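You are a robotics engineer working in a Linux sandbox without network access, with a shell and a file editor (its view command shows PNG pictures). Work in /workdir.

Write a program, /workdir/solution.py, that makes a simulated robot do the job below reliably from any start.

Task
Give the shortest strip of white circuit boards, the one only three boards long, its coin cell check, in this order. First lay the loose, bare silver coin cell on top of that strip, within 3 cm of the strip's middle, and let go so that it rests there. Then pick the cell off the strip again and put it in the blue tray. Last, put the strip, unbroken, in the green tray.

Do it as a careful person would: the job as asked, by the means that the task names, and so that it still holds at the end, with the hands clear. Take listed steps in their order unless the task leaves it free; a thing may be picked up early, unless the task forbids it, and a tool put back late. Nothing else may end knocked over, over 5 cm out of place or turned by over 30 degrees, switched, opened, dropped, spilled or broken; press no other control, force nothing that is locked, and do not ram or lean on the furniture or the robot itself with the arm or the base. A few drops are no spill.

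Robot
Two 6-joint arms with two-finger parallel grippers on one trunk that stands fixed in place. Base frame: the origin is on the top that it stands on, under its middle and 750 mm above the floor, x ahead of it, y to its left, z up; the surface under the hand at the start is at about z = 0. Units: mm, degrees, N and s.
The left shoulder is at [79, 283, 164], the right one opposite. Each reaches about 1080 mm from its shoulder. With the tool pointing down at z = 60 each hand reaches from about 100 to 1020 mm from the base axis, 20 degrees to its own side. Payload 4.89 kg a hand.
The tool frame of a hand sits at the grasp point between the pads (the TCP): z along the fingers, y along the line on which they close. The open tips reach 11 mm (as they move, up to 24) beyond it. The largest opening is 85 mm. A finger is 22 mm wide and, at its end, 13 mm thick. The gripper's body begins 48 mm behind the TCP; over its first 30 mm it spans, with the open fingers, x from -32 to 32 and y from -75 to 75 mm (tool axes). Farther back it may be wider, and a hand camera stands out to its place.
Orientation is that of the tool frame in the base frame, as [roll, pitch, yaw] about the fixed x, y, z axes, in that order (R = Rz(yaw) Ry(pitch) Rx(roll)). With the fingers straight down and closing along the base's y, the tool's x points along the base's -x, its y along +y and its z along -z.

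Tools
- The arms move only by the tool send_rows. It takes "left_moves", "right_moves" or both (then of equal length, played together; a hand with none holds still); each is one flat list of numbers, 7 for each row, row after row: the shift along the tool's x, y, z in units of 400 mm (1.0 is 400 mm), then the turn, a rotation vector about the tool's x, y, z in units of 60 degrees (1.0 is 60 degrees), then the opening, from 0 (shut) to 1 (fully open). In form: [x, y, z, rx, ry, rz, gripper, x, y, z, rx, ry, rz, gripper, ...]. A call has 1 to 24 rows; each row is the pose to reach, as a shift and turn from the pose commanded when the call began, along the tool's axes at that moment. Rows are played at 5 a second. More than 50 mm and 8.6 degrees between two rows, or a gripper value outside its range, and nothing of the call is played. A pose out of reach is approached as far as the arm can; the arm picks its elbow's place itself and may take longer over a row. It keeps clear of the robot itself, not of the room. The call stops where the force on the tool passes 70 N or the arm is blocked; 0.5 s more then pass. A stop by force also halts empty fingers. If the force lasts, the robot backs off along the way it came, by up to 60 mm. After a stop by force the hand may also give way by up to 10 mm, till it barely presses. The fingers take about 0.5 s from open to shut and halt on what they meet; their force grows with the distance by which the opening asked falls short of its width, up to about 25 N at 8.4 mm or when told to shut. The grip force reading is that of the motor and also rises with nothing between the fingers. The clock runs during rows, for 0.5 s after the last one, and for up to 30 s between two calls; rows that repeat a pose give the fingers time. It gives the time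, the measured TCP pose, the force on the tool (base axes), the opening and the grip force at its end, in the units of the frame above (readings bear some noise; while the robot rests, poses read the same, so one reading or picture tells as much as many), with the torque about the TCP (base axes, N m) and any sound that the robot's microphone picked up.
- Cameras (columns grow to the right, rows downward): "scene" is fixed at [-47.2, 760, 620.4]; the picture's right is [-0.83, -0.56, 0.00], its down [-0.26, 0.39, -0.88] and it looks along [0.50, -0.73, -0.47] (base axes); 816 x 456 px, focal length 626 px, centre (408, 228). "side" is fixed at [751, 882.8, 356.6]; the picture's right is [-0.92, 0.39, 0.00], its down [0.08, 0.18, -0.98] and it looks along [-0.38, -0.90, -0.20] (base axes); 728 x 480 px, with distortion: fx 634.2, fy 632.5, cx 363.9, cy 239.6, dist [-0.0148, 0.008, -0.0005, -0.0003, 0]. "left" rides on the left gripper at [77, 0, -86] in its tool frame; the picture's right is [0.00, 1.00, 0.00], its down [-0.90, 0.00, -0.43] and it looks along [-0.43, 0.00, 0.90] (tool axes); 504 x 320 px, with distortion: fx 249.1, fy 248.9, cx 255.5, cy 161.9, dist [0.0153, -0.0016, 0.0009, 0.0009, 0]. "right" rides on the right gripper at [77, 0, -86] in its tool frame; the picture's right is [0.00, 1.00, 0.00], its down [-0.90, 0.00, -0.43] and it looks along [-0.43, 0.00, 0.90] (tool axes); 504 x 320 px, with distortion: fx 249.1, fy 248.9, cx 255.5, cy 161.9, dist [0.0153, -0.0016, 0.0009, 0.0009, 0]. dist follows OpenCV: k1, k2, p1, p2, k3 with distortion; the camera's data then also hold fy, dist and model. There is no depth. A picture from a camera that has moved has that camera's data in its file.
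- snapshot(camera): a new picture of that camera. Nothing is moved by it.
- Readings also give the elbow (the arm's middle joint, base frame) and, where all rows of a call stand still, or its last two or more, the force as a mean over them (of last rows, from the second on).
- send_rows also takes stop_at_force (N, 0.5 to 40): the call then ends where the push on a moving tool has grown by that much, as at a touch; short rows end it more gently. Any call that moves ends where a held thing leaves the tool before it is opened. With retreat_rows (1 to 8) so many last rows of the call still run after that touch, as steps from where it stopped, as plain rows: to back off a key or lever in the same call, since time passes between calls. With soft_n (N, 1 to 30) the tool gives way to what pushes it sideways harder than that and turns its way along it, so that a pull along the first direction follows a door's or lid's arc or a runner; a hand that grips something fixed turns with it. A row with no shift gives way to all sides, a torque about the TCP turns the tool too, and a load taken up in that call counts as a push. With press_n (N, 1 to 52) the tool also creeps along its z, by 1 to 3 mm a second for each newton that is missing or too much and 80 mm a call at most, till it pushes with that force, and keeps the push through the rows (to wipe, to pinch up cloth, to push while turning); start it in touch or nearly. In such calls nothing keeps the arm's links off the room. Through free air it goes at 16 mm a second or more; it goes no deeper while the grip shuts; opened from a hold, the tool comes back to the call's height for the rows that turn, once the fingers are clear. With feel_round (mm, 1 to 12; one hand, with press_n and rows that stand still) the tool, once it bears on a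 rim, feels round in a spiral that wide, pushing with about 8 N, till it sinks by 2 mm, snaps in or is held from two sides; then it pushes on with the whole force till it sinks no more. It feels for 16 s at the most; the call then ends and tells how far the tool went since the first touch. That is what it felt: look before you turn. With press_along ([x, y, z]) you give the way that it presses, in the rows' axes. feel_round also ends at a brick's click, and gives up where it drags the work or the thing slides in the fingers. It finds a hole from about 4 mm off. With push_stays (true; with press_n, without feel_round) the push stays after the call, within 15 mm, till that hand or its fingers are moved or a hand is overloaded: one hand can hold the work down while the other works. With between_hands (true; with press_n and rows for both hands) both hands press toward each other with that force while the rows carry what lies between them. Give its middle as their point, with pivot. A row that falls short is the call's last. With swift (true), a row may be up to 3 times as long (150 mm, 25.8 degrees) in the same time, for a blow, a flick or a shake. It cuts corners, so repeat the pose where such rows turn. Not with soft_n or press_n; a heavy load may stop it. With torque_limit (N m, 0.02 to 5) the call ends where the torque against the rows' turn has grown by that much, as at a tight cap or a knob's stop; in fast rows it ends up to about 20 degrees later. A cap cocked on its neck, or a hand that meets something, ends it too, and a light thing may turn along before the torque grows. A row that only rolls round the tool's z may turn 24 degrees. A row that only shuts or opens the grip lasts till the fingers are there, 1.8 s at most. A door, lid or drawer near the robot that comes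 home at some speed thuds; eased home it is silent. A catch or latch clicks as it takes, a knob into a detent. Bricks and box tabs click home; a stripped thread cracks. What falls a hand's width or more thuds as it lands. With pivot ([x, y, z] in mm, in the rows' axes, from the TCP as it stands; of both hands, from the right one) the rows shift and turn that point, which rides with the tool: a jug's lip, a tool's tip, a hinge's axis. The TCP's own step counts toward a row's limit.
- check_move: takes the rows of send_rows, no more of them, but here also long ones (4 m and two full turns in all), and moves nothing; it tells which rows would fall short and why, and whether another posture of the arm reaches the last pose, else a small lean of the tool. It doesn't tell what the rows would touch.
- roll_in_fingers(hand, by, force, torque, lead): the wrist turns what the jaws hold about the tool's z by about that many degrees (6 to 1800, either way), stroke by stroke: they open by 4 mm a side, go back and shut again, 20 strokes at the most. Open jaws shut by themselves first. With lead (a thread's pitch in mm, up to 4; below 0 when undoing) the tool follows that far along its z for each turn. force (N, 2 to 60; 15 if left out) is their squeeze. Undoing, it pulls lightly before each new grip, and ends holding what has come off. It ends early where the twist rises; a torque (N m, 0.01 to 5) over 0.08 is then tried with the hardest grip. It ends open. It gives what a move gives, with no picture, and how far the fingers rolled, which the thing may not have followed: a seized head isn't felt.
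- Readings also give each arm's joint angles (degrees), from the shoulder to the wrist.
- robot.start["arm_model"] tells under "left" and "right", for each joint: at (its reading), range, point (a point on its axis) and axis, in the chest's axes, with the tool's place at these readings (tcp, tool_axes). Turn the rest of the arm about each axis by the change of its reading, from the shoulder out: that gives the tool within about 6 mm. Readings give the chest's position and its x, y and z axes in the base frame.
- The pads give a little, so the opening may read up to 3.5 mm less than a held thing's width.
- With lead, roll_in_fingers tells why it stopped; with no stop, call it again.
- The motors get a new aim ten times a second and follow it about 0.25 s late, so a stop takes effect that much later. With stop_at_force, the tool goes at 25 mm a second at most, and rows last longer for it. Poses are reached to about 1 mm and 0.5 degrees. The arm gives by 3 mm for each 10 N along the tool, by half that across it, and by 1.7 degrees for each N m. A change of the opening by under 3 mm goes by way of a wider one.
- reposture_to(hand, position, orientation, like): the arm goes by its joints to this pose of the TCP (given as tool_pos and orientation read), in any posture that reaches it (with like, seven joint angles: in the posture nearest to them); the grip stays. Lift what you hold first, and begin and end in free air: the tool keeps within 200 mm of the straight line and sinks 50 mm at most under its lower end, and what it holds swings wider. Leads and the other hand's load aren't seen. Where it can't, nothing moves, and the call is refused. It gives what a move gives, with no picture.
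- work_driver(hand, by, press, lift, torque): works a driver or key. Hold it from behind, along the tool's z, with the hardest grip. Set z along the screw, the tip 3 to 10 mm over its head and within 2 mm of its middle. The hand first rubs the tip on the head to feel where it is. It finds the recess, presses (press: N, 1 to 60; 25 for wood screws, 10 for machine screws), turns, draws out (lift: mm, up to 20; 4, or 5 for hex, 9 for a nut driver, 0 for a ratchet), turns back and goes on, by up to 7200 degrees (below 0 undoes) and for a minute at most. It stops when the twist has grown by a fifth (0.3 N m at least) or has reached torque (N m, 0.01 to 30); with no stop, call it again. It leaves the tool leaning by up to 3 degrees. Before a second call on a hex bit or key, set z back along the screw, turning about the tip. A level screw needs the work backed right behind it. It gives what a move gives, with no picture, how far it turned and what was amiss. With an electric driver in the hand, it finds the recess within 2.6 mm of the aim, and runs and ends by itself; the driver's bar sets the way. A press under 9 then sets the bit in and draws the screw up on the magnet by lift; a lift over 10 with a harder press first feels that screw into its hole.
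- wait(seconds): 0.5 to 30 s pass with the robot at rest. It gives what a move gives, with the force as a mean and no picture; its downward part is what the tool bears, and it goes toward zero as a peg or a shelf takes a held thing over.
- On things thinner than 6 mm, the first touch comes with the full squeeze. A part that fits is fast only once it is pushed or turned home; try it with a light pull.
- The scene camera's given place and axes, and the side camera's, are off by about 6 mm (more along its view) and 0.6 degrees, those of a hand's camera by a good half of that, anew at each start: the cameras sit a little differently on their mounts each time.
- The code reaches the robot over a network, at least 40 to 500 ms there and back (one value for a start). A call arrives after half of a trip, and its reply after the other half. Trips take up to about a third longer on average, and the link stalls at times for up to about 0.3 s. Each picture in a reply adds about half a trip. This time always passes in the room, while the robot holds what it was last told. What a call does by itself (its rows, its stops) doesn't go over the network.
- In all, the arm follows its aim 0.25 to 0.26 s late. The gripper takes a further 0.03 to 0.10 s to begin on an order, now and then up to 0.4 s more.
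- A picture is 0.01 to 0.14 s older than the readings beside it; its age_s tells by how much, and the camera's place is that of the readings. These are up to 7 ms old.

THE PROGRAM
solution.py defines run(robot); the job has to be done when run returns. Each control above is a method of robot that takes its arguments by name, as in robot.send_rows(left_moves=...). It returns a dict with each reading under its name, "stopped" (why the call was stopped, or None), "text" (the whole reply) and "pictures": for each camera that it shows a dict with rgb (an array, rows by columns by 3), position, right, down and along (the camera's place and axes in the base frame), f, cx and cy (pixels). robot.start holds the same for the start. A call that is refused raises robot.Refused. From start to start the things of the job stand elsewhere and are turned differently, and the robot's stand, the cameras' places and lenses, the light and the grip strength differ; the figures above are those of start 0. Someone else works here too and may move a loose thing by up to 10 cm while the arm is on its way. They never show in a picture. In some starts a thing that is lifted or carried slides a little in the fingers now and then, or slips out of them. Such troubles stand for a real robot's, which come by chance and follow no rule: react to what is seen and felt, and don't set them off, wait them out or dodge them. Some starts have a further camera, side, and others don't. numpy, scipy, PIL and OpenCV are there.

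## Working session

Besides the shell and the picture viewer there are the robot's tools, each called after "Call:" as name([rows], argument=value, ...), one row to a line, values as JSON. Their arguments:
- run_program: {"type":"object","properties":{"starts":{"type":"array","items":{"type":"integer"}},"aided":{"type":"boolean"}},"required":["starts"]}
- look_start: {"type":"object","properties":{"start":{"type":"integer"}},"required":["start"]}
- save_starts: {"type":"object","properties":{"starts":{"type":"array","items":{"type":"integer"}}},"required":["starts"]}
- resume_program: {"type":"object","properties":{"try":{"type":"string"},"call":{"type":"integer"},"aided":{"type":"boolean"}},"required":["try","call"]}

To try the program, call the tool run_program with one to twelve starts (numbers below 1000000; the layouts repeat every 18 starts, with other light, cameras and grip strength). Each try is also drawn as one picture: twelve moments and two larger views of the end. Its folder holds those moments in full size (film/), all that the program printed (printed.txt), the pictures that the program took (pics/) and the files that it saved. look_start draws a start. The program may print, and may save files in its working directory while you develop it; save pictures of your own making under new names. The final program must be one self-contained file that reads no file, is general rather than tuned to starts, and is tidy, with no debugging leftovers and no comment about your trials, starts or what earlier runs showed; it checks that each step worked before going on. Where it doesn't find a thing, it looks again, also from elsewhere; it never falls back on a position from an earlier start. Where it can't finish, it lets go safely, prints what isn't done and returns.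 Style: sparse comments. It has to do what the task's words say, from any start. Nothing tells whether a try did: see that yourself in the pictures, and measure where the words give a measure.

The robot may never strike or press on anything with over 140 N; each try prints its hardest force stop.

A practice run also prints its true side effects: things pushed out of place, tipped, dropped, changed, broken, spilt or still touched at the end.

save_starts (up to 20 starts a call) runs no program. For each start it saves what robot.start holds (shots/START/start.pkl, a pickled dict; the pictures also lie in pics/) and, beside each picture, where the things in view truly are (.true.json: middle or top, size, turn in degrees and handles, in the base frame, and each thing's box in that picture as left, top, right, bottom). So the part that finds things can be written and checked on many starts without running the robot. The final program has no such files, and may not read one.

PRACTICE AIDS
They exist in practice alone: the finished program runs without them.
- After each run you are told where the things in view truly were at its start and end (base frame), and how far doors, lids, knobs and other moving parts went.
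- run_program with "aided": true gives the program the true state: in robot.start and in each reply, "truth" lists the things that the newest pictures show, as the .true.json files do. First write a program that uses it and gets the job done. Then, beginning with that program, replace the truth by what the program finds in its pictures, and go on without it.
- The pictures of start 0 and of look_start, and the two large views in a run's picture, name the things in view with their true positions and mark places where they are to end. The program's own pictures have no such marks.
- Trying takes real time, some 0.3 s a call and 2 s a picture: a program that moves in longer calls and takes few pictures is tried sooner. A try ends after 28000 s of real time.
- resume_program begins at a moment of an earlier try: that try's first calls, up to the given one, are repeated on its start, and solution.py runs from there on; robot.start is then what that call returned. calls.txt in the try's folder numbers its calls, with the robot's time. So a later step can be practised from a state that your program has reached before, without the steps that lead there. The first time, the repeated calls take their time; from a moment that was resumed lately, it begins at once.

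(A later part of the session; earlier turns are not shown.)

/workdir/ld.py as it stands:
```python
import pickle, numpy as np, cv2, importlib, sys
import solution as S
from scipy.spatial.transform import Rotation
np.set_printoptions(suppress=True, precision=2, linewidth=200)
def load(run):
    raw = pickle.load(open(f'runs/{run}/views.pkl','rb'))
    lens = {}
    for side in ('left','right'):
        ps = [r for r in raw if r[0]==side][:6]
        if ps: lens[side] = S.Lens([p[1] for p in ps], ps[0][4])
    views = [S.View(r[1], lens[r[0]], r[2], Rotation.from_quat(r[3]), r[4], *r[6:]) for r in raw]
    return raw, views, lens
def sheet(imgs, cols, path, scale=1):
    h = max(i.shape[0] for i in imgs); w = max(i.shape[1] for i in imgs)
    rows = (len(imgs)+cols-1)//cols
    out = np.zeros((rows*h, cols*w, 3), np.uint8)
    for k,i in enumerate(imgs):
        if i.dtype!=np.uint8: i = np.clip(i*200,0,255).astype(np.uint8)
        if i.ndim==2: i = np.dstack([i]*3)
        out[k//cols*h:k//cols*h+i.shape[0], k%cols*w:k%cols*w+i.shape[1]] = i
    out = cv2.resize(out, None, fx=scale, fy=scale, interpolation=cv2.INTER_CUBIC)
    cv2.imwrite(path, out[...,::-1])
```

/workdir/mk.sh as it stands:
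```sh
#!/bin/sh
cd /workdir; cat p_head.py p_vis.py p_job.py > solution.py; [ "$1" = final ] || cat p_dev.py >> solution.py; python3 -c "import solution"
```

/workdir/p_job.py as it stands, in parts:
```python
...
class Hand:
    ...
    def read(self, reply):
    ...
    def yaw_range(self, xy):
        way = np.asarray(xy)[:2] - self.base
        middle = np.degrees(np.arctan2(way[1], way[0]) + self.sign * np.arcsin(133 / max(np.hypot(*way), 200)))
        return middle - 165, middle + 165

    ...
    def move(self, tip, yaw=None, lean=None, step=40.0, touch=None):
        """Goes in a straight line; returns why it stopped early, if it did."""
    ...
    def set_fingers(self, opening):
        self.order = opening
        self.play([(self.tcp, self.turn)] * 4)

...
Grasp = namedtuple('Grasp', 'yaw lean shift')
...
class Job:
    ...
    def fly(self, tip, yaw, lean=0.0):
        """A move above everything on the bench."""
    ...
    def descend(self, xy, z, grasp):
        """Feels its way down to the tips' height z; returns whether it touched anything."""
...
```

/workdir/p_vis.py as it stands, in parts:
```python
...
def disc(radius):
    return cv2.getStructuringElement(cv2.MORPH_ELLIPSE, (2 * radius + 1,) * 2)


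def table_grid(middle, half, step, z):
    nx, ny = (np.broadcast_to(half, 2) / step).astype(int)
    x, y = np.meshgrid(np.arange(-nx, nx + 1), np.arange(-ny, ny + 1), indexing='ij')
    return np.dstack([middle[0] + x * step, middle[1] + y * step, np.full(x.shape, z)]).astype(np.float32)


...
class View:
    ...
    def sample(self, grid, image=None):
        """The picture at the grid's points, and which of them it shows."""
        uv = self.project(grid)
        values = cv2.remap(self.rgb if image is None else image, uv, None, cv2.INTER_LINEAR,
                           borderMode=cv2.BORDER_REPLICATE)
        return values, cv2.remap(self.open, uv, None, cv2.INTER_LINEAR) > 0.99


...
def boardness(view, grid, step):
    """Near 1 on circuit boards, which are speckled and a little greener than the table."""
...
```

View /workdir/v/a.png

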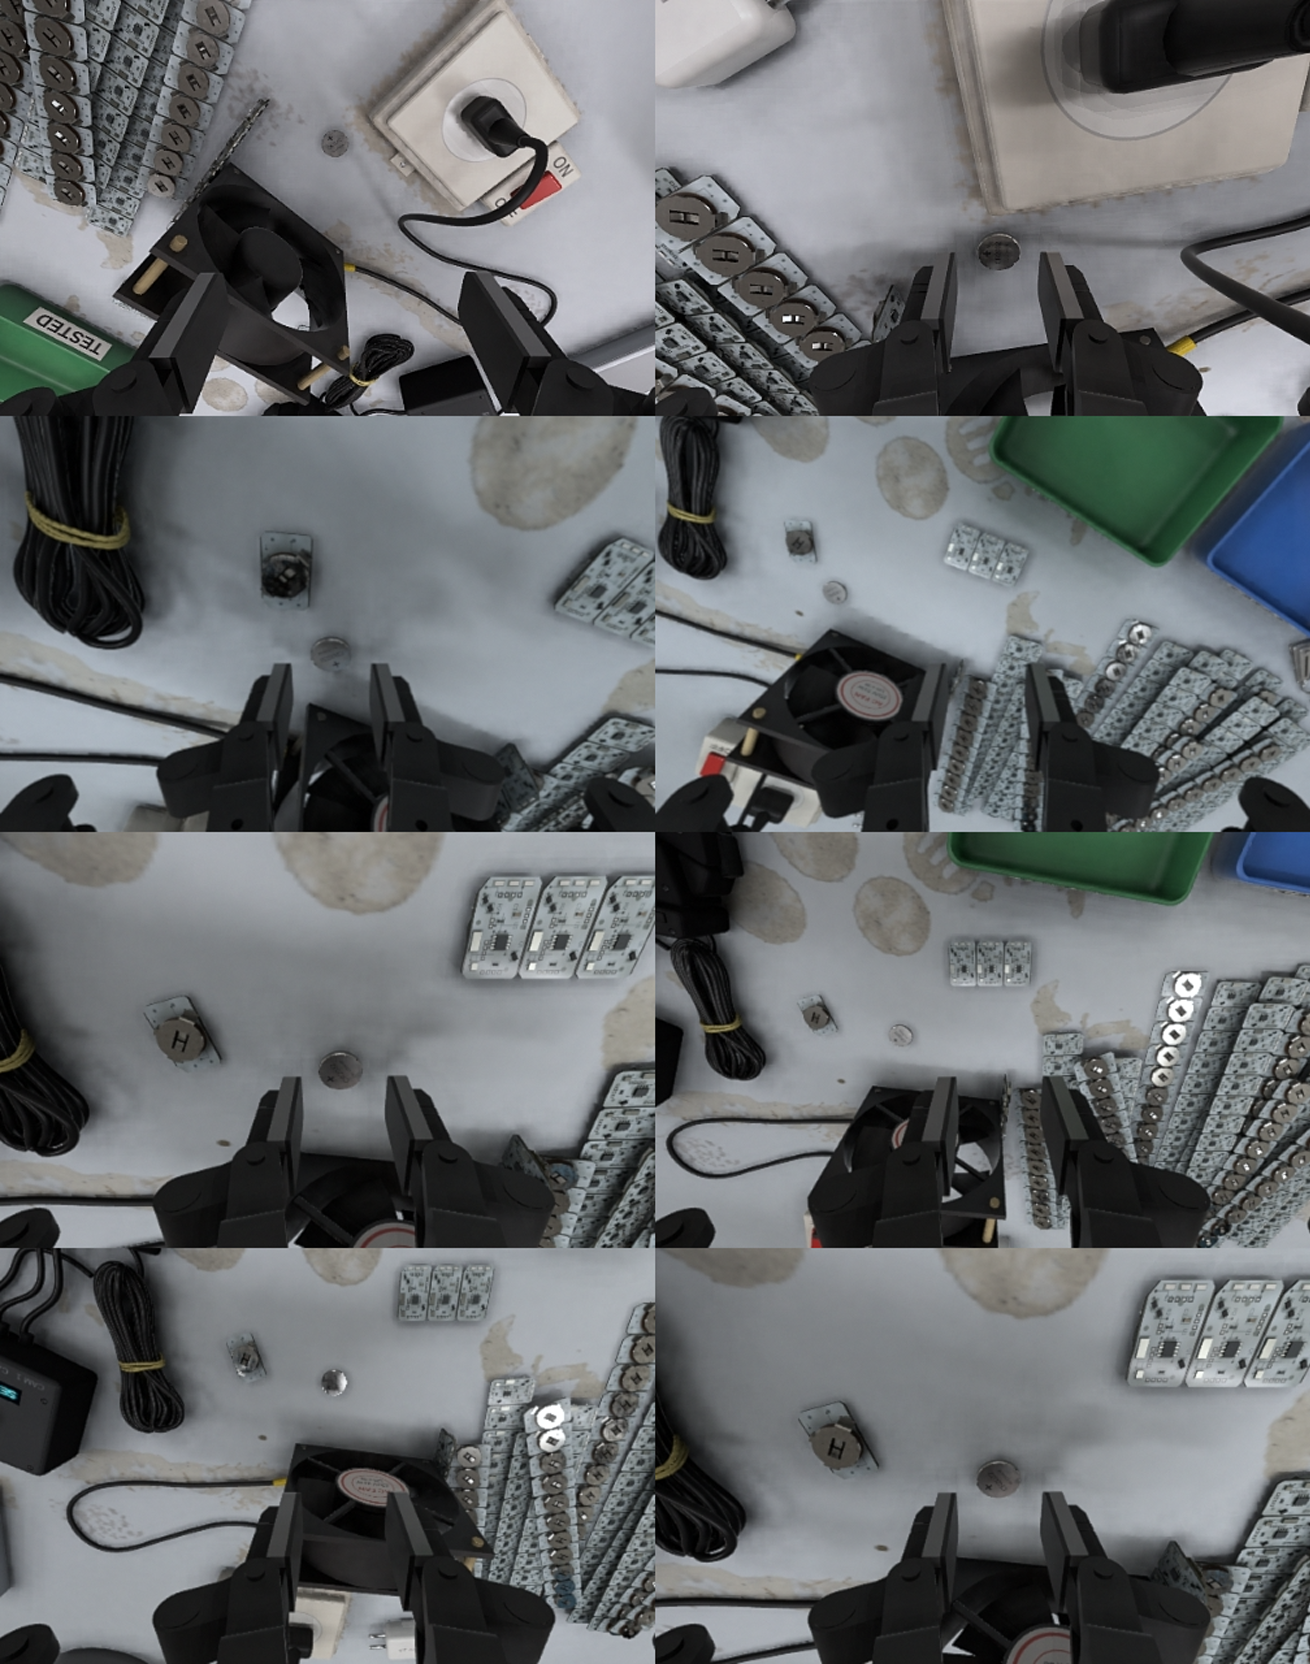

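```bash
cd /workdir; cat p_head.py p_vis.py p_job.py > solution.py; cat >> solution.py <<'E'

def run(robot):
    T = {}
    class R:
        start, Refused = robot.start, robot.Refused
        def send_rows(s, **k):
            r = robot.send_rows(**k)
            for t in r.get('truth', []): T[t['name']] = t
            T['r'] = r
            return r
    for t in robot.start['truth']: T[t['name']] = t
    job = Job(R()); h = job.hand = job.hands[0]
    out = open('exp.txt', 'w')
    cell = np.array([501., 112.])
    # profile of the hand against the fan's top edge (front face x = 432)
    job.fly([520, 115, 160], -180.0 if h.yaw_range((520,115))[0] < -180 else 180.0)
    base = h.yaw
    h.set_fingers(33.)
    for dy, ds in ((0, (36, 41, 46, 50, 54, 58)), (30, (41, 46, 50, 54, 58, 62)), (60, (46, 54, 60, 66)), (90, (50, 58, 64, 70))):
        for d in ds:
            h.move(np.array([520., 115, 110]), base + dy, 0.)
            h.move(np.array([432. + d, 115, 110])); h.move(np.array([432. + d, 115, 110]))
            st = h.move(np.array([432. + d, 115, 9]), step=5., touch=3)
            print('yaw', dy, 'd', round(h.tip[0] - 432, 1), 'tip z', round(h.tip[2], 1), 'behind tcp', round(120 - h.tcp[2], 1), bool(st), T['fume fan']['centre'], file=out, flush=True)
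            h.move(np.array([432. + d, 115, 110]), step=25)
    h.move(np.array([530., 115, 110]), base, 0.)
    h.move(np.array([530., 115, 110]), base, 0.)
    def close(mode):
        if mode == 'fast': h.set_fingers(0.)
        else:
            ops = list(np.linspace(33, mode, 8)[1:]) + [mode] * 2
            h.read(h.robot.send_rows(left_moves=[v for o in ops for v in (0, 0, 0, 0, 0, 0, o / 85)])); h.order = mode
    for lean, shift, up, mode in [(0,0,1.05,'fast'),(0,0,1.6,'fast'),(0,0,2.1,'fast'),(0,0,2.6,'fast'),(0,0,1.6,11),(0,0,2.1,11),(0,0,2.6,11),(0,0,2.1,16),(0,0,2.6,16),
                                  (-4,-2,1.05,11),(-4,-2,1.05,16),(-4,-2,0,11),(-7,-2,0,11),(-7,-2,0,16),(-15,6,0,11),(-15,6,0,16),(0,-8,1.05,11),(-4,-2,1.05,'fast')]:
        xy = np.array(T['coin cell']['centre'][:2]); g = Grasp(base, lean, shift)
        job.descend(xy, 10, g); job.descend(xy, 8, g)
        t, z = job.descend(xy, -2.5, g)
        if up: _, z2 = job.descend(xy, z + up, g)
        else: z2 = z
        close(mode)
        w1, f1 = h.opening, T['r']['left_contact_force'][2]
        h.move(h.tip + (0, 0, 10), step=3.)
        print(lean, shift, up, mode, '| touch %.1f at %.1f w %.1f F %.1f then w %.1f grip %.1f' % (z, z2, w1, f1, h.opening, T['r']['left_gripper_force']), T['coin cell']['centre'], T['coin cell'].get('tilt'), file=out, flush=True)
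        if h.opening > 10: job.descend(cell, 6, g); job.descend(cell, -2.5, g)
        h.set_fingers(33.)
        h.move(h.tip + (0, 0, 12), step=5.)
E
```

```text
(no output)
```

Call:
run_program(starts=[6], aided=true)

```text
start 6: the program ran to its end; ended at 549 s after 297 calls; force stops 1, the hardest at 70 N; side effects: strip was pushed out of place; picture: runs/009_start6/film.png
truly, at the start (base frame, mm): coin cell middle [501.0, 112.0, 2.0], turned 46.0 degrees; shortest circuit board strip middle [560.0, 87.0, 3.0], turned 9.0 degrees; parts tray middle [695.0, -120.0, 18.0], turned 90.0 degrees; parts tray middle [675.0, 50.0, 18.0], turned 90.0 degrees; strip of 13 circuit boards middle [416.0, -218.0, 27.0], turned 74.0 degrees; strip of 14 circuit boards middle [423.0, -151.0, 17.0], turned -82.0 degrees; strip of 14 circuit boards middle [429.0, -210.0, 16.0], turned -91.0 degrees; record button middle [435.0, 383.0, 42.0], slid to -0.0 (shut 0.0, open 2.0); strip of 15 circuit boards middle [431.0, -148.0, 9.0], turned -87.0 degrees; strip of 15 circuit boards middle [442.0, -171.0, 4.0], turned -87.0 degrees; clipper lever middle [625.0, -215.0, 7.0], turned to -0.0 degrees (shut 0.0, open 35.0); strip of 13 circuit boards middle [437.0, -246.0, 15.0], turned -94.0 degrees; strip of 14 circuit boards middle [440.0, -215.0, 9.0], turned 91.0 degrees; strip of 14 circuit boards middle [421.0, -181.0, 12.0], turned 94.0 degrees; strip of 11 circuit boards middle [395.0, -182.0, 23.0], turned 87.0 degrees; strip of 15 circuit boards middle [442.0, -208.0, 3.0], turned -89.0 degrees
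truly, at the end (base frame, mm): coin cell middle [501.0, 112.0, 2.0], turned 43.0 degrees; shortest circuit board strip middle [560.0, 87.0, 3.0], turned 9.0 degrees; parts tray middle [695.0, -120.0, 18.0], turned 90.0 degrees; parts tray middle [675.0, 50.0, 18.0], turned 90.0 degrees; fume fan middle [413.0, 115.0, 60.0], turned 92.0 degrees; fan rotor middle [412.0, 115.0, 60.0], turned to 0.0 degrees (shut 0.0, open 360.0); small circuit board middle [493.0, 221.0, 3.0], turned -155.0 degrees; strip of 6 circuit boards middle [402.0, 35.0, 8.0], turned -83.0 degrees; strip of 12 circuit boards middle [390.0, -11.0, 3.0], turned -77.0 degrees; strip of 9 circuit boards middle [364.0, 4.0, 7.0], turned 107.0 degrees; strip of 8 circuit boards middle [395.0, -32.0, 7.0], turned -77.0 degrees; bundled lead middle [481.0, 294.0, 11.0], turned 90.0 degrees; strip of 10 circuit boards middle [399.0, -59.0, 9.0], turned -78.0 degrees; strip of 11 circuit boards middle [399.0, -67.0, 16.0], turned 120.0 degrees; strip of 14 circuit boards middle [435.0, -91.0, 3.0], turned 100.0 degrees; strip of 9 circuit boards middle [380.0, -66.0, 3.0], turned 100.0 degrees
truly, parts that move: record button slides from 0 (shut) to 2 (open) mm: -0 at the start, -0 to -0 on the way, -0 at the end; clipper lever turns from 0 (shut) to 35 (open) degrees: -0 at the start, -0 to -0 on the way, -0 at the end; fan rotor turns from 0 (shut) to 360 (open) degrees: 0 at the start, 0 to 0 on the way, 0 at the end
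```

```bash
cd /workdir; cat runs/009_start6/exp.txt
```

```text
yaw 0 d 35.8 tip z 13.1 behind tcp 83.7 True [413.0, 115.0, 60.0]
yaw 0 d 42.2 tip z 13.5 behind tcp 83.3 True [413.0, 115.0, 60.0]
yaw 0 d 46.9 tip z 13.0 behind tcp 83.8 True [413.0, 115.0, 60.0]
yaw 0 d 49.6 tip z 13.2 behind tcp 83.6 True [413.0, 115.0, 60.0]
yaw 0 d 54.6 tip z 9.4 behind tcp 87.4 False [413.0, 115.0, 60.0]
yaw 0 d 58.0 tip z 8.9 behind tcp 87.9 False [413.0, 115.0, 60.0]
yaw 30 d 41.8 tip z 13.1 behind tcp 83.7 True [413.0, 115.0, 60.0]
yaw 30 d 44.4 tip z 13.3 behind tcp 83.5 True [413.0, 115.0, 60.0]
yaw 30 d 50.0 tip z 13.4 behind tcp 83.4 True [413.0, 115.0, 60.0]
yaw 30 d 54.6 tip z 9.7 behind tcp 87.1 False [413.0, 115.0, 60.0]
yaw 30 d 58.7 tip z 9.9 behind tcp 86.9 False [413.0, 115.0, 60.0]
yaw 30 d 62.3 tip z 9.3 behind tcp 87.5 False [413.0, 115.0, 60.0]
yaw 60 d 46.6 tip z 60.8 behind tcp 36.0 True [413.0, 115.0, 60.0]
yaw 60 d 54.4 tip z 9.2 behind tcp 87.6 False [413.0, 115.0, 60.0]
yaw 60 d 59.3 tip z 9.4 behind tcp 87.4 False [413.0, 115.0, 60.0]
yaw 60 d 66.1 tip z 9.7 behind tcp 87.1 False [413.0, 115.0, 60.0]
yaw 90 d 50.1 tip z 85.8 behind tcp 11.0 True [413.0, 115.0, 60.0]
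yaw 90 d 57.9 tip z 9.0 behind tcp 87.8 False [413.0, 115.0, 60.0]
yaw 90 d 64.5 tip z 8.8 behind tcp 88.0 False [413.0, 115.0, 60.0]
yaw 90 d 70.3 tip z 9.4 behind tcp 87.4 False [413.0, 115.0, 60.0]
0 0 1.05 fast | touch 0.2 at 1.2 w 19.4 F -0.4 then w 19.4 grip 22.9 [500.0, 112.0, 12.0] 1
0 0 1.6 fast | touch 0.1 at 1.1 w 19.8 F 0.0 then w 19.8 grip 23.1 [500.0, 113.0, 12.0] 0
0 0 2.1 fast | touch 0.1 at 1.8 w 19.5 F -0.1 then w 19.5 grip 22.8 [500.0, 111.0, 12.0] 0
0 0 2.6 fast | touch 0.2 at 2.4 w 18.8 F 0.5 then w 18.8 grip 23.5 [501.0, 113.0, 12.0] 0
0 0 1.6 11 | touch 0.2 at 1.2 w 19.8 F 0.3 then w 19.8 grip 22.9 [501.0, 112.0, 12.0] 0
0 0 2.1 11 | touch 0.1 at 2.4 w 18.8 F -0.7 then w 18.8 grip 22.5 [501.0, 112.0, 11.0] 0
0 0 2.6 11 | touch 0.1 at 2.4 w 18.6 F 0.4 then w 18.6 grip 22.7 [502.0, 112.0, 12.0] 0
0 0 2.1 16 | touch 0.3 at 2.0 w 19.7 F 0.2 then w 19.7 grip 10.9 [502.0, 112.0, 13.0] 2
0 0 2.6 16 | touch 0.2 at 2.0 w 19.0 F 0.4 then w 19.0 grip 9.5 [503.0, 112.0, 12.0] 0
-4 -2 1.05 11 | touch 0.2 at 1.0 w 19.8 F 0.1 then w 19.8 grip 16.5 [500.0, 112.0, 11.0] 0
-4 -2 1.05 16 | touch 0.2 at 1.1 w 19.4 F 0.2 then w 19.4 grip 9.7 [501.0, 112.0, 11.0] 1
-4 -2 0 11 | touch 0.2 at 0.2 w 19.4 F 3.1 then w 19.4 grip 16.2 [500.0, 113.0, 10.0] 0
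-7 -2 0 11 | touch -0.1 at -0.1 w 10.7 F 3.9 then w 10.7 grip 0.1 [500.0, 108.0, 2.0] 0
-7 -2 0 16 | touch 0.2 at 0.2 w 19.0 F 3.9 then w 19.0 grip 9.7 [500.0, 108.0, 11.0] 0
-15 6 0 11 | touch 0.1 at 0.1 w 19.6 F 3.5 then w 19.6 grip 17.3 [501.0, 112.0, 11.0] 0
-15 6 0 16 | touch -0.0 at -0.0 w 19.5 F 2.7 then w 19.5 grip 10.5 [502.0, 111.0, 11.0] 0
0 -8 1.05 11 | touch 0.1 at 1.8 w 19.8 F 0.6 then w 19.8 grip 17.6 [500.0, 111.0, 10.0] 0
-4 -2 1.05 fast | touch 0.1 at 1.2 w 19.8 F -0.2 then w 19.8 grip 23.0 [501.0, 111.0, 11.0] 0
```

```bash
cd /workdir; head -c 600 runs/009_start6/calls.txt; echo; grep -n -i 'force' runs/009_start6/calls.txt | grep -vi 'stop_at_force' | head -5 | cut -c1-300; cat runs/009_start6/printed.txt | head
```

```text
1 4.9 s send_rows
2 6.9 s send_rows
3 8.9 s send_rows
4 10.1 s send_rows
5 11.4 s send_rows
6 12.6 s send_rows
7 17.6 s send_rows
8 18.8 s send_rows
9 20.6 s send_rows
10 21.9 s send_rows
11 23.5 s send_rows
12 24.7 s send_rows
13 29.9 s send_rows
14 31.2 s send_rows
15 33.1 s send_rows
16 34.4 s send_rows
17 35.8 s send_rows
18 37.0 s send_rows
19 42.0 s send_rows
20 43.3 s send_rows
21 45.1 s send_rows
22 46.4 s send_rows
23 47.6 s send_rows
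24 48.8 s send_rows
25 53.8 s send_rows
26 55.0 s send_rows
27 56.8 s send_rows
28 58.0 s send_rows
29 59.1 s send_rows
30 60.3 s send_rows
31 65.2 s se
```

View /workdir/runs/009_start6/film.png

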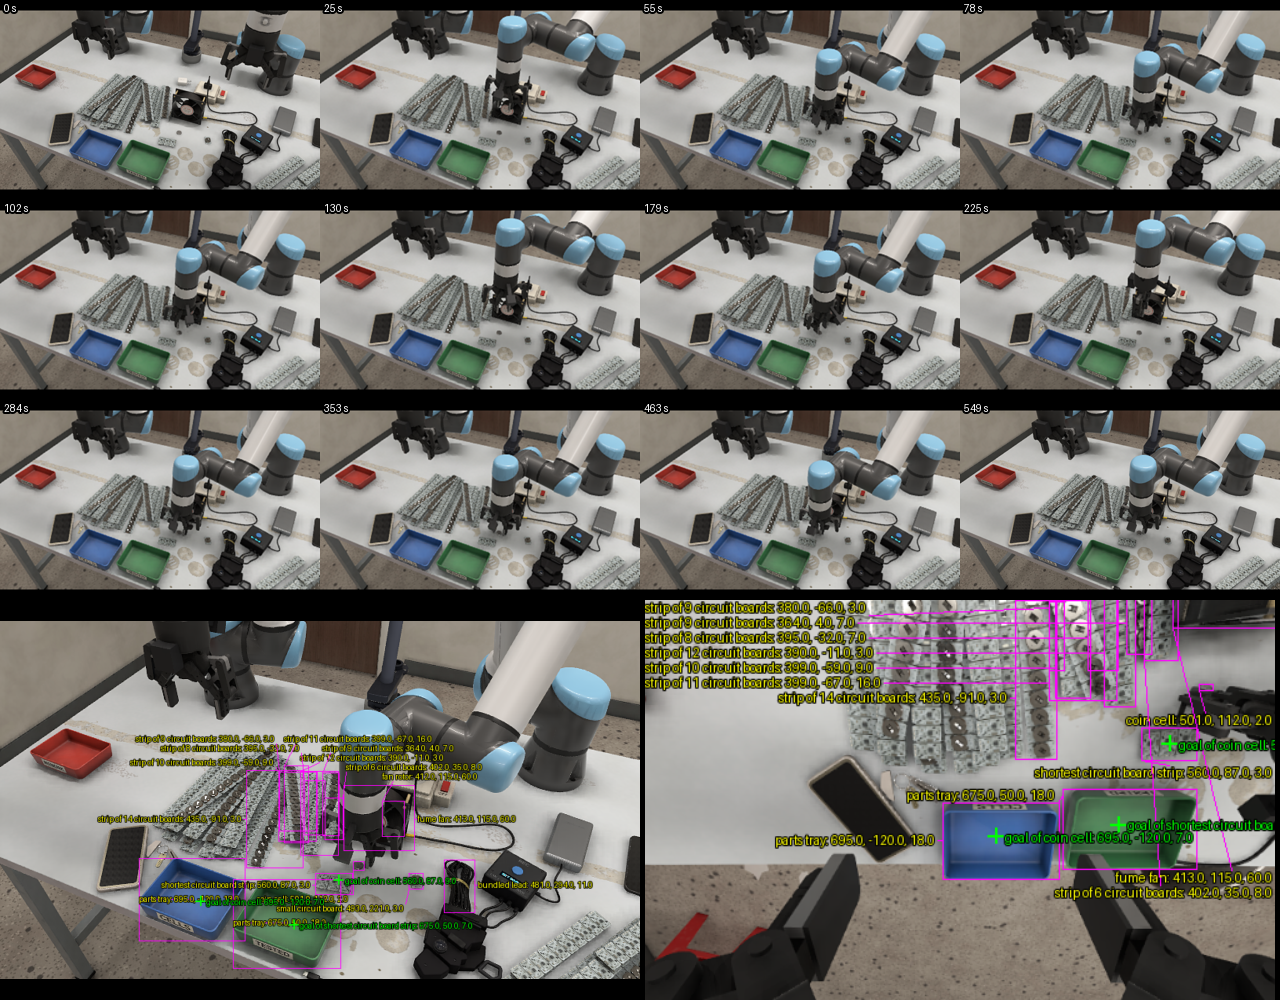

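```bash
cd /workdir; cat p_head.py p_vis.py p_job.py > solution.py; cat >> solution.py <<'E'

def run(robot):
    T = {}
    out = open('exp.txt', 'w')
    class R:
        start, Refused = robot.start, robot.Refused
        def send_rows(s, **k):
            r = robot.send_rows(**k)
            for t in r.get('truth', []): T[t['name']] = t
            T['r'] = r
            if r['stopped'] and 'as much as' not in r['stopped']: print('   STOP', r['stopped'][:90], file=out)
            return r
    job = Job(R()); h = job.hand = job.hands[0]
    job.fly([540, 202, 160], -180.0 if h.yaw_range((540,202))[0] < -180 else 180.0)
    base = h.yaw
    h.set_fingers(33.)
    h.move(np.array([540., 202, 40]), step=25)
    cell = np.array([550., 225.])
    def close(mode):
        if mode == 'fast': h.set_fingers(0.)
        else:
            ops = list(np.linspace(33, mode, 8)[1:]) + [mode] * 2
            h.read(h.robot.send_rows(left_moves=[v for o in ops for v in (0, 0, 0, 0, 0, 0, o / 85)])); h.order = mode
    trials = [(0,-7,1.05,14)] + [(-4,-2,1.05,'fast')]*2 + [(-4,-2,1.05,14)]*2 + [(0,0,2.1,'fast'),(0,0,2.6,'fast'),(0,0,2.1,14),(0,0,2.6,14),(0,0,3.0,14)]
    trials += [(-15,s,u,14) for u in (0.8, 0) for s in (4,6,8,10)] + [(-10,s,0.8,14) for s in (2,4,6,8)] + [(-20,s,0.8,14) for s in (6,8,10)] + [(0,-9,1.05,14),(0,-10,1.05,14)]
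    for lean, shift, up, mode in trials:
        xy = np.array(T['coin cell']['centre'][:2]); g = Grasp(base, lean, shift)
        job.descend(xy, 10, g); job.descend(xy, 8, g)
        t, z = job.descend(xy, -2.5, g)
        if up: _, z2 = job.descend(xy, z + up, g)
        else: z2 = z
        off = h.tip[:2] - xy
        close(mode)
        w1, f1 = h.opening, T['r']['left_contact_force'][2]
        h.move(h.tip + (0, 0, 10), step=3.)
        print(lean, shift, up, mode, '| off', off.round(1), 'touch %.1f at %.1f w %.1f F %.1f then w %.1f grip %.1f' % (z, z2, w1, f1, h.opening, T['r']['left_gripper_force']), T['coin cell']['centre'], T['coin cell'].get('tilt'), file=out, flush=True)
        if h.opening > 16.5: job.descend(cell, 6, g); job.descend(cell, -2.5, g)
        h.set_fingers(33.)
        h.move(h.tip + (0, 0, 12), step=5.)
E
```

```text
(no output)
```

Call:
run_program(starts=[3], aided=true)

```text
start 3: the program ran to its end; ended at 372 s after 217 calls; force stops 0; side effects: none; picture: runs/010_start3/film.png
truly, at the start (base frame, mm): coin cell middle [487.0, 202.0, 2.0], turned 47.0 degrees; shortest circuit board strip middle [560.0, 137.0, 3.0], turned 9.0 degrees; parts tray middle [695.0, -70.0, 18.0], turned 90.0 degrees; parts tray middle [675.0, 100.0, 18.0], turned 90.0 degrees; clipper lever middle [625.0, -165.0, 7.0], turned to -0.0 degrees (shut 0.0, open 35.0); key bunch middle [612.0, -199.0, 2.0], turned 90.0 degrees; nail clipper middle [624.0, -166.0, 3.0], turned to 0.0 degrees (shut -100.0, open 100.0); plastic pry pick middle [619.0, -221.0, 2.0], turned 90.0 degrees; door key middle [635.0, -188.0, 1.0], turned to 0.0 degrees (shut -100.0, open 100.0); mobile phone middle [659.0, -254.0, 5.0], turned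 122.0 degrees; strip of 13 circuit boards middle [437.0, -196.0, 15.0], turned -94.0 degrees; strip of 13 circuit boards middle [416.0, -168.0, 27.0], turned 74.0 degrees; strip of 14 circuit boards middle [429.0, -160.0, 16.0], turned -91.0 degrees; strip of 14 circuit boards middle [440.0, -165.0, 9.0], turned 91.0 degrees; strip of 13 circuit boards middle [435.0, -207.0, 9.0], turned 88.0 degrees; strip of 14 circuit boards middle [443.0, -200.0, 3.0], turned -92.0 degrees
truly, at the end (base frame, mm): coin cell middle [487.0, 202.0, 2.0], turned 47.0 degrees; shortest circuit board strip middle [560.0, 137.0, 3.0], turned 9.0 degrees; parts tray middle [695.0, -70.0, 18.0], turned 90.0 degrees; parts tray middle [675.0, 100.0, 18.0], turned 90.0 degrees; small circuit board middle [493.0, 271.0, 3.0], turned -155.0 degrees; fume fan middle [413.0, 165.0, 60.0], turned 92.0 degrees; fan rotor middle [412.0, 165.0, 60.0], turned to 0.0 degrees (shut 0.0, open 360.0); bundled lead middle [481.0, 344.0, 11.0], turned 90.0 degrees; strip of 6 circuit boards middle [402.0, 100.0, 17.0], turned -86.0 degrees; camera rig middle [614.0, 377.0, 22.0], turned 90.0 degrees; fan cord middle [330.0, 299.0, 24.0]; camera lead middle [514.0, 403.0, 11.0]; strip of 12 circuit boards middle [390.0, 39.0, 3.0], turned -77.0 degrees; strip of 9 circuit boards middle [364.0, 54.0, 8.0], turned 107.0 degrees; camera lead middle [516.0, 415.0, 12.0]; strip of 8 circuit boards middle [395.0, 18.0, 7.0], turned -77.0 degrees
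truly, parts that move: clipper lever turns from 0 (shut) to 35 (open) degrees: -0 at the start, -0 to -0 on the way, -0 at the end; nail clipper turns from -100 (shut) to 100 (open) degrees: 0 at the start, 0 to 0 on the way, 0 at the end; door key turns from -100 (shut) to 100 (open) degrees: 0 at the start, 0 to 0 on the way, 0 at the end; fan rotor turns from 0 (shut) to 360 (open) degrees: 0 at the start, 0 to 0 on the way, 0 at the end; record button slides from 0 (shut) to 2 (open) mm: -0 at the start, -0 to -0 on the way, -0 at the end
```

```bash
cd /workdir; cat runs/010_start3/exp.txt
```

```text
0 -7 1.05 14 | off [13.4  4.2] touch 17.9 at 18.0 w 14.1 F 1.2 then w 14.1 grip 0.0 [487.0, 202.0, 2.0] 0
-4 -2 1.05 fast | off [5.5 5.7] touch 14.7 at 14.7 w 0.2 F 0.4 then w 0.2 grip 16.1 [487.0, 202.0, 2.0] 0
-4 -2 1.05 fast | off [2.9 5. ] touch 9.1 at 9.2 w 0.0 F 0.3 then w 0.0 grip 17.4 [487.0, 202.0, 2.0] 0
-4 -2 1.05 14 | off [3. 5.] touch 10.4 at 10.4 w 14.0 F -0.6 then w 14.0 grip 0.1 [487.0, 202.0, 2.0] 0
-4 -2 1.05 14 | off [2.2 4.5] touch 10.6 at 10.7 w 14.0 F -0.2 then w 14.0 grip 0.1 [487.0, 202.0, 2.0] 0
0 0 2.1 fast | off [1.4 6.3] touch 10.6 at 10.4 w 0.1 F 1.3 then w 0.1 grip 16.8 [487.0, 202.0, 2.0] 0
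0 0 2.6 fast | off [1.1 5.7] touch 10.8 at 10.9 w 0.0 F 0.2 then w 0.0 grip 17.2 [487.0, 202.0, 2.0] 0
0 0 2.1 14 | off [1.1 5.9] touch 8.4 at 9.5 w 13.8 F -0.8 then w 13.8 grip 0.0 [487.0, 202.0, 2.0] 0
0 0 2.6 14 | off [1.3 5.5] touch 9.4 at 9.5 w 14.1 F 0.0 then w 14.1 grip 0.0 [487.0, 202.0, 2.0] 0
0 0 3.0 14 | off [0.7 6.2] touch 9.6 at 10.0 w 14.4 F -0.3 then w 14.4 grip 0.0 [487.0, 202.0, 2.0] 0
-15 4 0.8 14 | off [-2.   7.4] touch 10.5 at 10.4 w 13.9 F -0.8 then w 13.9 grip 0.0 [487.0, 202.0, 2.0] 0
-15 6 0.8 14 | off [-4.1  8.3] touch 12.6 at 12.7 w 14.3 F 0.2 then w 14.3 grip 0.0 [487.0, 202.0, 2.0] 0
-15 8 0.8 14 | off [-6.  8.] touch 13.0 at 13.0 w 14.1 F 0.4 then w 14.1 grip 0.1 [487.0, 202.0, 2.0] 0
-15 10 0.8 14 | off [-7.4  9.2] touch 14.2 at 14.1 w 14.1 F -0.4 then w 14.1 grip 0.1 [487.0, 202.0, 2.0] 0
-15 4 0 14 | off [-4.9  7.9] touch 15.0 at 15.0 w 13.9 F 0.2 then w 13.9 grip 0.2 [487.0, 202.0, 2.0] 0
-15 6 0 14 | off [-4.   7.8] touch 12.5 at 12.5 w 14.1 F 0.6 then w 14.1 grip 0.0 [487.0, 202.0, 2.0] 0
-15 8 0 14 | off [-6.   8.3] touch 13.6 at 13.6 w 14.1 F -0.4 then w 14.2 grip 0.0 [487.0, 202.0, 2.0] 0
-15 10 0 14 | off [-8.   8.3] touch 13.7 at 13.7 w 13.6 F 0.2 then w 13.6 grip 0.1 [487.0, 202.0, 2.0] 0
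-10 2 0.8 14 | off [-2.   7.6] touch 13.1 at 13.3 w 14.3 F -0.4 then w 14.3 grip 0.0 [487.0, 202.0, 2.0] 0
-10 4 0.8 14 | off [-2.9  7.4] touch 12.3 at 12.3 w 14.2 F 0.1 then w 14.2 grip 0.0 [487.0, 202.0, 2.0] 0
-10 6 0.8 14 | off [-3.4  7.9] touch 14.3 at 14.4 w 14.0 F 0.2 then w 14.0 grip 0.1 [487.0, 202.0, 2.0] 0
-10 8 0.8 14 | off [-6.   7.9] touch 12.4 at 12.4 w 13.7 F 0.2 then w 13.7 grip 0.0 [487.0, 202.0, 2.0] 0
-20 6 0.8 14 | off [-5.1  8.8] touch 13.5 at 13.5 w 14.1 F -0.7 then w 14.1 grip 0.0 [487.0, 202.0, 2.0] 0
-20 8 0.8 14 | off [-6.6  9. ] touch 16.1 at 16.2 w 14.3 F -0.1 then w 14.3 grip 0.0 [487.0, 202.0, 2.0] 0
-20 10 0.8 14 | off [-7.7  9.5] touch 16.0 at 16.0 w 14.2 F -1.3 then w 14.2 grip 0.0 [487.0, 202.0, 2.0] 0
0 -9 1.05 14 | off [6.7 5. ] touch 11.0 at 10.9 w 13.8 F -0.4 then w 13.8 grip 0.0 [487.0, 202.0, 2.0] 0
0 -10 1.05 14 | off [9.8 4.4] touch 11.5 at 11.4 w 13.7 F -0.2 then w 13.7 grip 0.2 [487.0, 202.0, 2.0] 0
```

```bash
cd /workdir; sed -i 's/job.fly(\[540, 202, 160\], .*/job.fly([540, 202, 160], -170.0)/' solution.py; grep -n 'job.fly' solution.py
```

```text
827:    job.fly([540, 202, 160], -170.0)
```

Call:
run_program(starts=[3], aided=true)

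```text
start 3: the program ran to its end; ended at 390 s after 248 calls; force stops 0; side effects: none; picture: runs/011_start3/film.png
truly, at the start (base frame, mm): coin cell middle [487.0, 202.0, 2.0], turned 47.0 degrees; shortest circuit board strip middle [560.0, 137.0, 3.0], turned 9.0 degrees; parts tray middle [695.0, -70.0, 18.0], turned 90.0 degrees; parts tray middle [675.0, 100.0, 18.0], turned 90.0 degrees; clipper lever middle [625.0, -165.0, 7.0], turned to -0.0 degrees (shut 0.0, open 35.0); key bunch middle [612.0, -199.0, 2.0], turned 90.0 degrees; nail clipper middle [624.0, -166.0, 3.0], turned to 0.0 degrees (shut -100.0, open 100.0); plastic pry pick middle [619.0, -221.0, 2.0], turned 90.0 degrees; door key middle [635.0, -188.0, 1.0], turned to 0.0 degrees (shut -100.0, open 100.0); mobile phone middle [659.0, -254.0, 5.0], turned 122.0 degrees; strip of 13 circuit boards middle [437.0, -196.0, 15.0], turned -94.0 degrees; strip of 13 circuit boards middle [416.0, -168.0, 27.0], turned 74.0 degrees; strip of 14 circuit boards middle [429.0, -160.0, 16.0], turned -91.0 degrees; strip of 14 circuit boards middle [440.0, -165.0, 9.0], turned 91.0 degrees; strip of 13 circuit boards middle [435.0, -207.0, 9.0], turned 88.0 degrees; strip of 14 circuit boards middle [443.0, -200.0, 3.0], turned -92.0 degrees
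truly, at the end (base frame, mm): coin cell middle [550.0, 226.0, 2.0], turned 47.0 degrees; shortest circuit board strip middle [560.0, 137.0, 3.0], turned 9.0 degrees; parts tray middle [695.0, -70.0, 18.0], turned 90.0 degrees; parts tray middle [675.0, 100.0, 18.0], turned 90.0 degrees; small circuit board middle [493.0, 271.0, 3.0], turned -155.0 degrees; camera rig middle [614.0, 377.0, 22.0], turned 90.0 degrees; bundled lead middle [481.0, 344.0, 11.0], turned 90.0 degrees; fume fan middle [413.0, 165.0, 60.0], turned 92.0 degrees; fan rotor middle [412.0, 165.0, 60.0], turned to 0.0 degrees (shut 0.0, open 360.0); camera lead middle [730.0, 270.0, 3.0]; camera lead middle [514.0, 403.0, 11.0]; camera lead plug middle [739.0, 170.0, 3.0], turned 90.0 degrees; camera lead middle [516.0, 415.0, 12.0]; camera lead middle [523.0, 419.0, 3.0]; strip of 6 circuit boards middle [402.0, 100.0, 17.0], turned -86.0 degrees; recorder box middle [439.0, 432.0, 21.0], turned 70.0 degrees
truly, parts that move: clipper lever turns from 0 (shut) to 35 (open) degrees: -0 at the start, -0 to -0 on the way, -0 at the end; nail clipper turns from -100 (shut) to 100 (open) degrees: 0 at the start, 0 to 0 on the way, 0 at the end; door key turns from -100 (shut) to 100 (open) degrees: 0 at the start, 0 to 0 on the way, 0 at the end; fan rotor turns from 0 (shut) to 360 (open) degrees: 0 at the start, 0 to 0 on the way, 0 at the end; record button slides from 0 (shut) to 2 (open) mm: -0 at the start, -0 to -0 on the way, -0 at the end
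```

```bash
cd /workdir; cat runs/011_start3/exp.txt
```

```text
0 -7 1.05 14 | off [6.4 0.8] touch -0.0 at 1.2 w 20.0 F 0.4 then w 20.0 grip 11.3 [488.0, 202.0, 11.0] 0
   STOP stopped in row 3 (left hand): the held thing left the tool; the commanded pose is now the 
-4 -2 1.05 fast | off [1.9 0.5] touch 0.1 at 1.5 w 0.0 F 5.7 then w 0.0 grip 16.5 [550.0, 226.0, 2.0] 0
-4 -2 1.05 fast | off [2.9 0.8] touch 0.3 at 1.2 w 20.1 F 0.3 then w 20.1 grip 21.1 [550.0, 226.0, 13.0] 4
   STOP stopped in row 3 (left hand): the held thing left the tool; the commanded pose is now the 
-4 -2 1.05 14 | off [2.  0.1] touch 0.1 at 0.9 w 13.9 F 3.9 then w 14.0 grip 0.0 [550.0, 226.0, 2.0] 0
   STOP stopped in row 1 (left hand): the held thing left the tool; the commanded pose is now the 
-4 -2 1.05 14 | off [2.1 0.3] touch 0.1 at 1.2 w 14.2 F 5.2 then w 13.4 grip 0.1 [549.0, 226.0, 2.0] 0
0 0 2.1 fast | off [0.  0.2] touch 0.1 at 2.1 w 19.5 F 0.5 then w 19.5 grip 20.7 [550.0, 226.0, 14.0] 11
   STOP stopped in row 3 (left hand): the held thing left the tool; the commanded pose is now the 
0 0 2.6 fast | off [-0.3  0.3] touch -0.0 at 2.4 w 0.3 F 3.9 then w 0.3 grip 17.2 [550.0, 232.0, 2.0] 0
0 0 2.1 14 | off [0.3 0.3] touch -0.0 at 2.2 w 19.6 F 1.4 then w 19.6 grip 10.4 [550.0, 231.0, 12.0] 0
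0 0 2.6 14 | off [0.2 0.4] touch 0.1 at 2.5 w 18.9 F 0.4 then w 18.9 grip 8.2 [550.0, 225.0, 11.0] 1
0 0 3.0 14 | off [0.6 1.3] touch 0.2 at 3.2 w 13.4 F 3.2 then w 14.1 grip 0.1 [549.0, 226.0, 2.0] 0
   STOP stopped in row 4 (left hand): the held thing left the tool; the commanded pose is now the 
-15 4 0.8 14 | off [-4.4 -0.6] touch -0.0 at 1.1 w 17.6 F 6.0 then w 12.8 grip 0.0 [549.0, 224.0, 2.0] 0
-15 6 0.8 14 | off [-5.7 -1.6] touch 0.2 at 0.2 w 19.1 F -0.3 then w 19.1 grip 11.1 [549.0, 224.0, 11.0] 1
-15 8 0.8 14 | off [-8.  -2.2] touch 0.2 at 1.0 w 19.7 F 0.1 then w 19.7 grip 11.8 [550.0, 225.0, 11.0] 0
-15 10 0.8 14 | off [-9.3 -1.8] touch 0.2 at 1.0 w 19.8 F 0.5 then w 19.8 grip 11.1 [549.0, 225.0, 11.0] 0
-15 4 0 14 | off [-4.6 -0.5] touch 0.2 at 0.2 w 18.9 F 3.5 then w 18.9 grip 9.3 [550.0, 225.0, 11.0] 0
-15 6 0 14 | off [-5.5 -1.3] touch 0.2 at 0.2 w 19.7 F 2.2 then w 19.7 grip 11.7 [550.0, 225.0, 11.0] 0
-15 8 0 14 | off [-7.4 -1.2] touch -0.2 at -0.2 w 19.3 F 3.2 then w 19.3 grip 11.8 [550.0, 225.0, 11.0] 0
-15 10 0 14 | off [-9.7 -1.7] touch -0.0 at -0.0 w 20.0 F 2.4 then w 20.0 grip 10.9 [550.0, 225.0, 10.0] 0
   STOP stopped in row 3 (left hand): the held thing left the tool; the commanded pose is now the 
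-10 2 0.8 14 | off [-1.6  0.2] touch 0.0 at 0.9 w 15.1 F 4.3 then w 13.2 grip 0.0 [549.0, 226.0, 2.0] 0
   STOP stopped in row 3 (left hand): the held thing left the tool; the commanded pose is now the 
-10 4 0.8 14 | off [-4.  -0.2] touch 0.1 at 1.1 w 15.7 F 3.8 then w 13.9 grip 0.0 [549.0, 226.0, 2.0] 0
   STOP stopped in row 3 (left hand): the held thing left the tool; the commanded pose is now the 
-10 6 0.8 14 | off [-6.3 -1. ] touch 0.0 at 1.1 w 15.6 F 4.5 then w 13.5 grip 0.0 [548.0, 226.0, 2.0] 0
   STOP stopped in row 3 (left hand): the held thing left the tool; the commanded pose is now the 
-10 8 0.8 14 | off [-8.1 -1.3] touch 0.1 at 0.8 w 19.3 F 4.8 then w 13.3 grip 0.1 [548.0, 228.0, 2.0] 0
   STOP stopped in row 9 (left hand): the held thing left the tool; the commanded pose is now the 
-20 6 0.8 14 | off [-5.7 -0.4] touch 0.0 at 1.0 w 14.1 F 0.6 then w 13.5 grip 0.0 [546.0, 228.0, 2.0] 0
-20 8 0.8 14 | off [-7.8 -0.5] touch 0.1 at 1.1 w 19.9 F -1.1 then w 19.6 grip 10.6 [546.0, 229.0, 12.0] 1
-20 10 0.8 14 | off [-9.8 -1.7] touch 0.2 at 1.0 w 20.1 F 0.6 then w 20.1 grip 11.5 [551.0, 225.0, 12.0] 0
0 -9 1.05 14 | off [9.1 1.6] touch 0.2 at 1.0 w 20.1 F 0.1 then w 20.1 grip 10.8 [550.0, 225.0, 12.0] 0
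0 -10 1.05 14 | off [9.8 1.9] touch 0.2 at 0.9 w 20.4 F -0.2 then w 20.4 grip 11.3 [549.0, 225.0, 11.0] 0
```

```bash
cd /workdir; ./mk.sh; python3 - <<'E'
from ld import *
ims=[];b=[];c=[];d=[]
for s,idx in ((1,(12,15,20)),(3,(12,15,19)),(0,(12,15))):
    raw, views, lens = load(f'008_start{s}')
    for i in idx:
        st=np.array(raw[i][5]['shortest circuit board strip'][0][:2])
        g = S.table_grid(st, 60, 1., 6); step=1.
        rgb,seen=views[i].sample(g); ims.append(rgb)
        b.append(S.boardness(views[i],g,1.)[0])
        rgb = cv2.GaussianBlur(rgb, (0, 0), 0.6 / step); grey = rgb.mean(2)
        ground = cv2.morphologyEx(grey, cv2.MORPH_CLOSE, S.disc(int(5 / step)))
        marks = np.clip(((ground - grey) / (ground + 0.05) - 0.02) / 0.06, 0, 1)
        c.append(np.minimum(4 * cv2.GaussianBlur(marks, (0, 0), 2.5 / step), 1))
        d.append((rgb[...,1]-rgb[...,0])/(rgb[...,1]+.01)*8+.5)
sheet(ims+b+c+d,8,'v/a.png',1.6)
E
```

```text
(no output)
```

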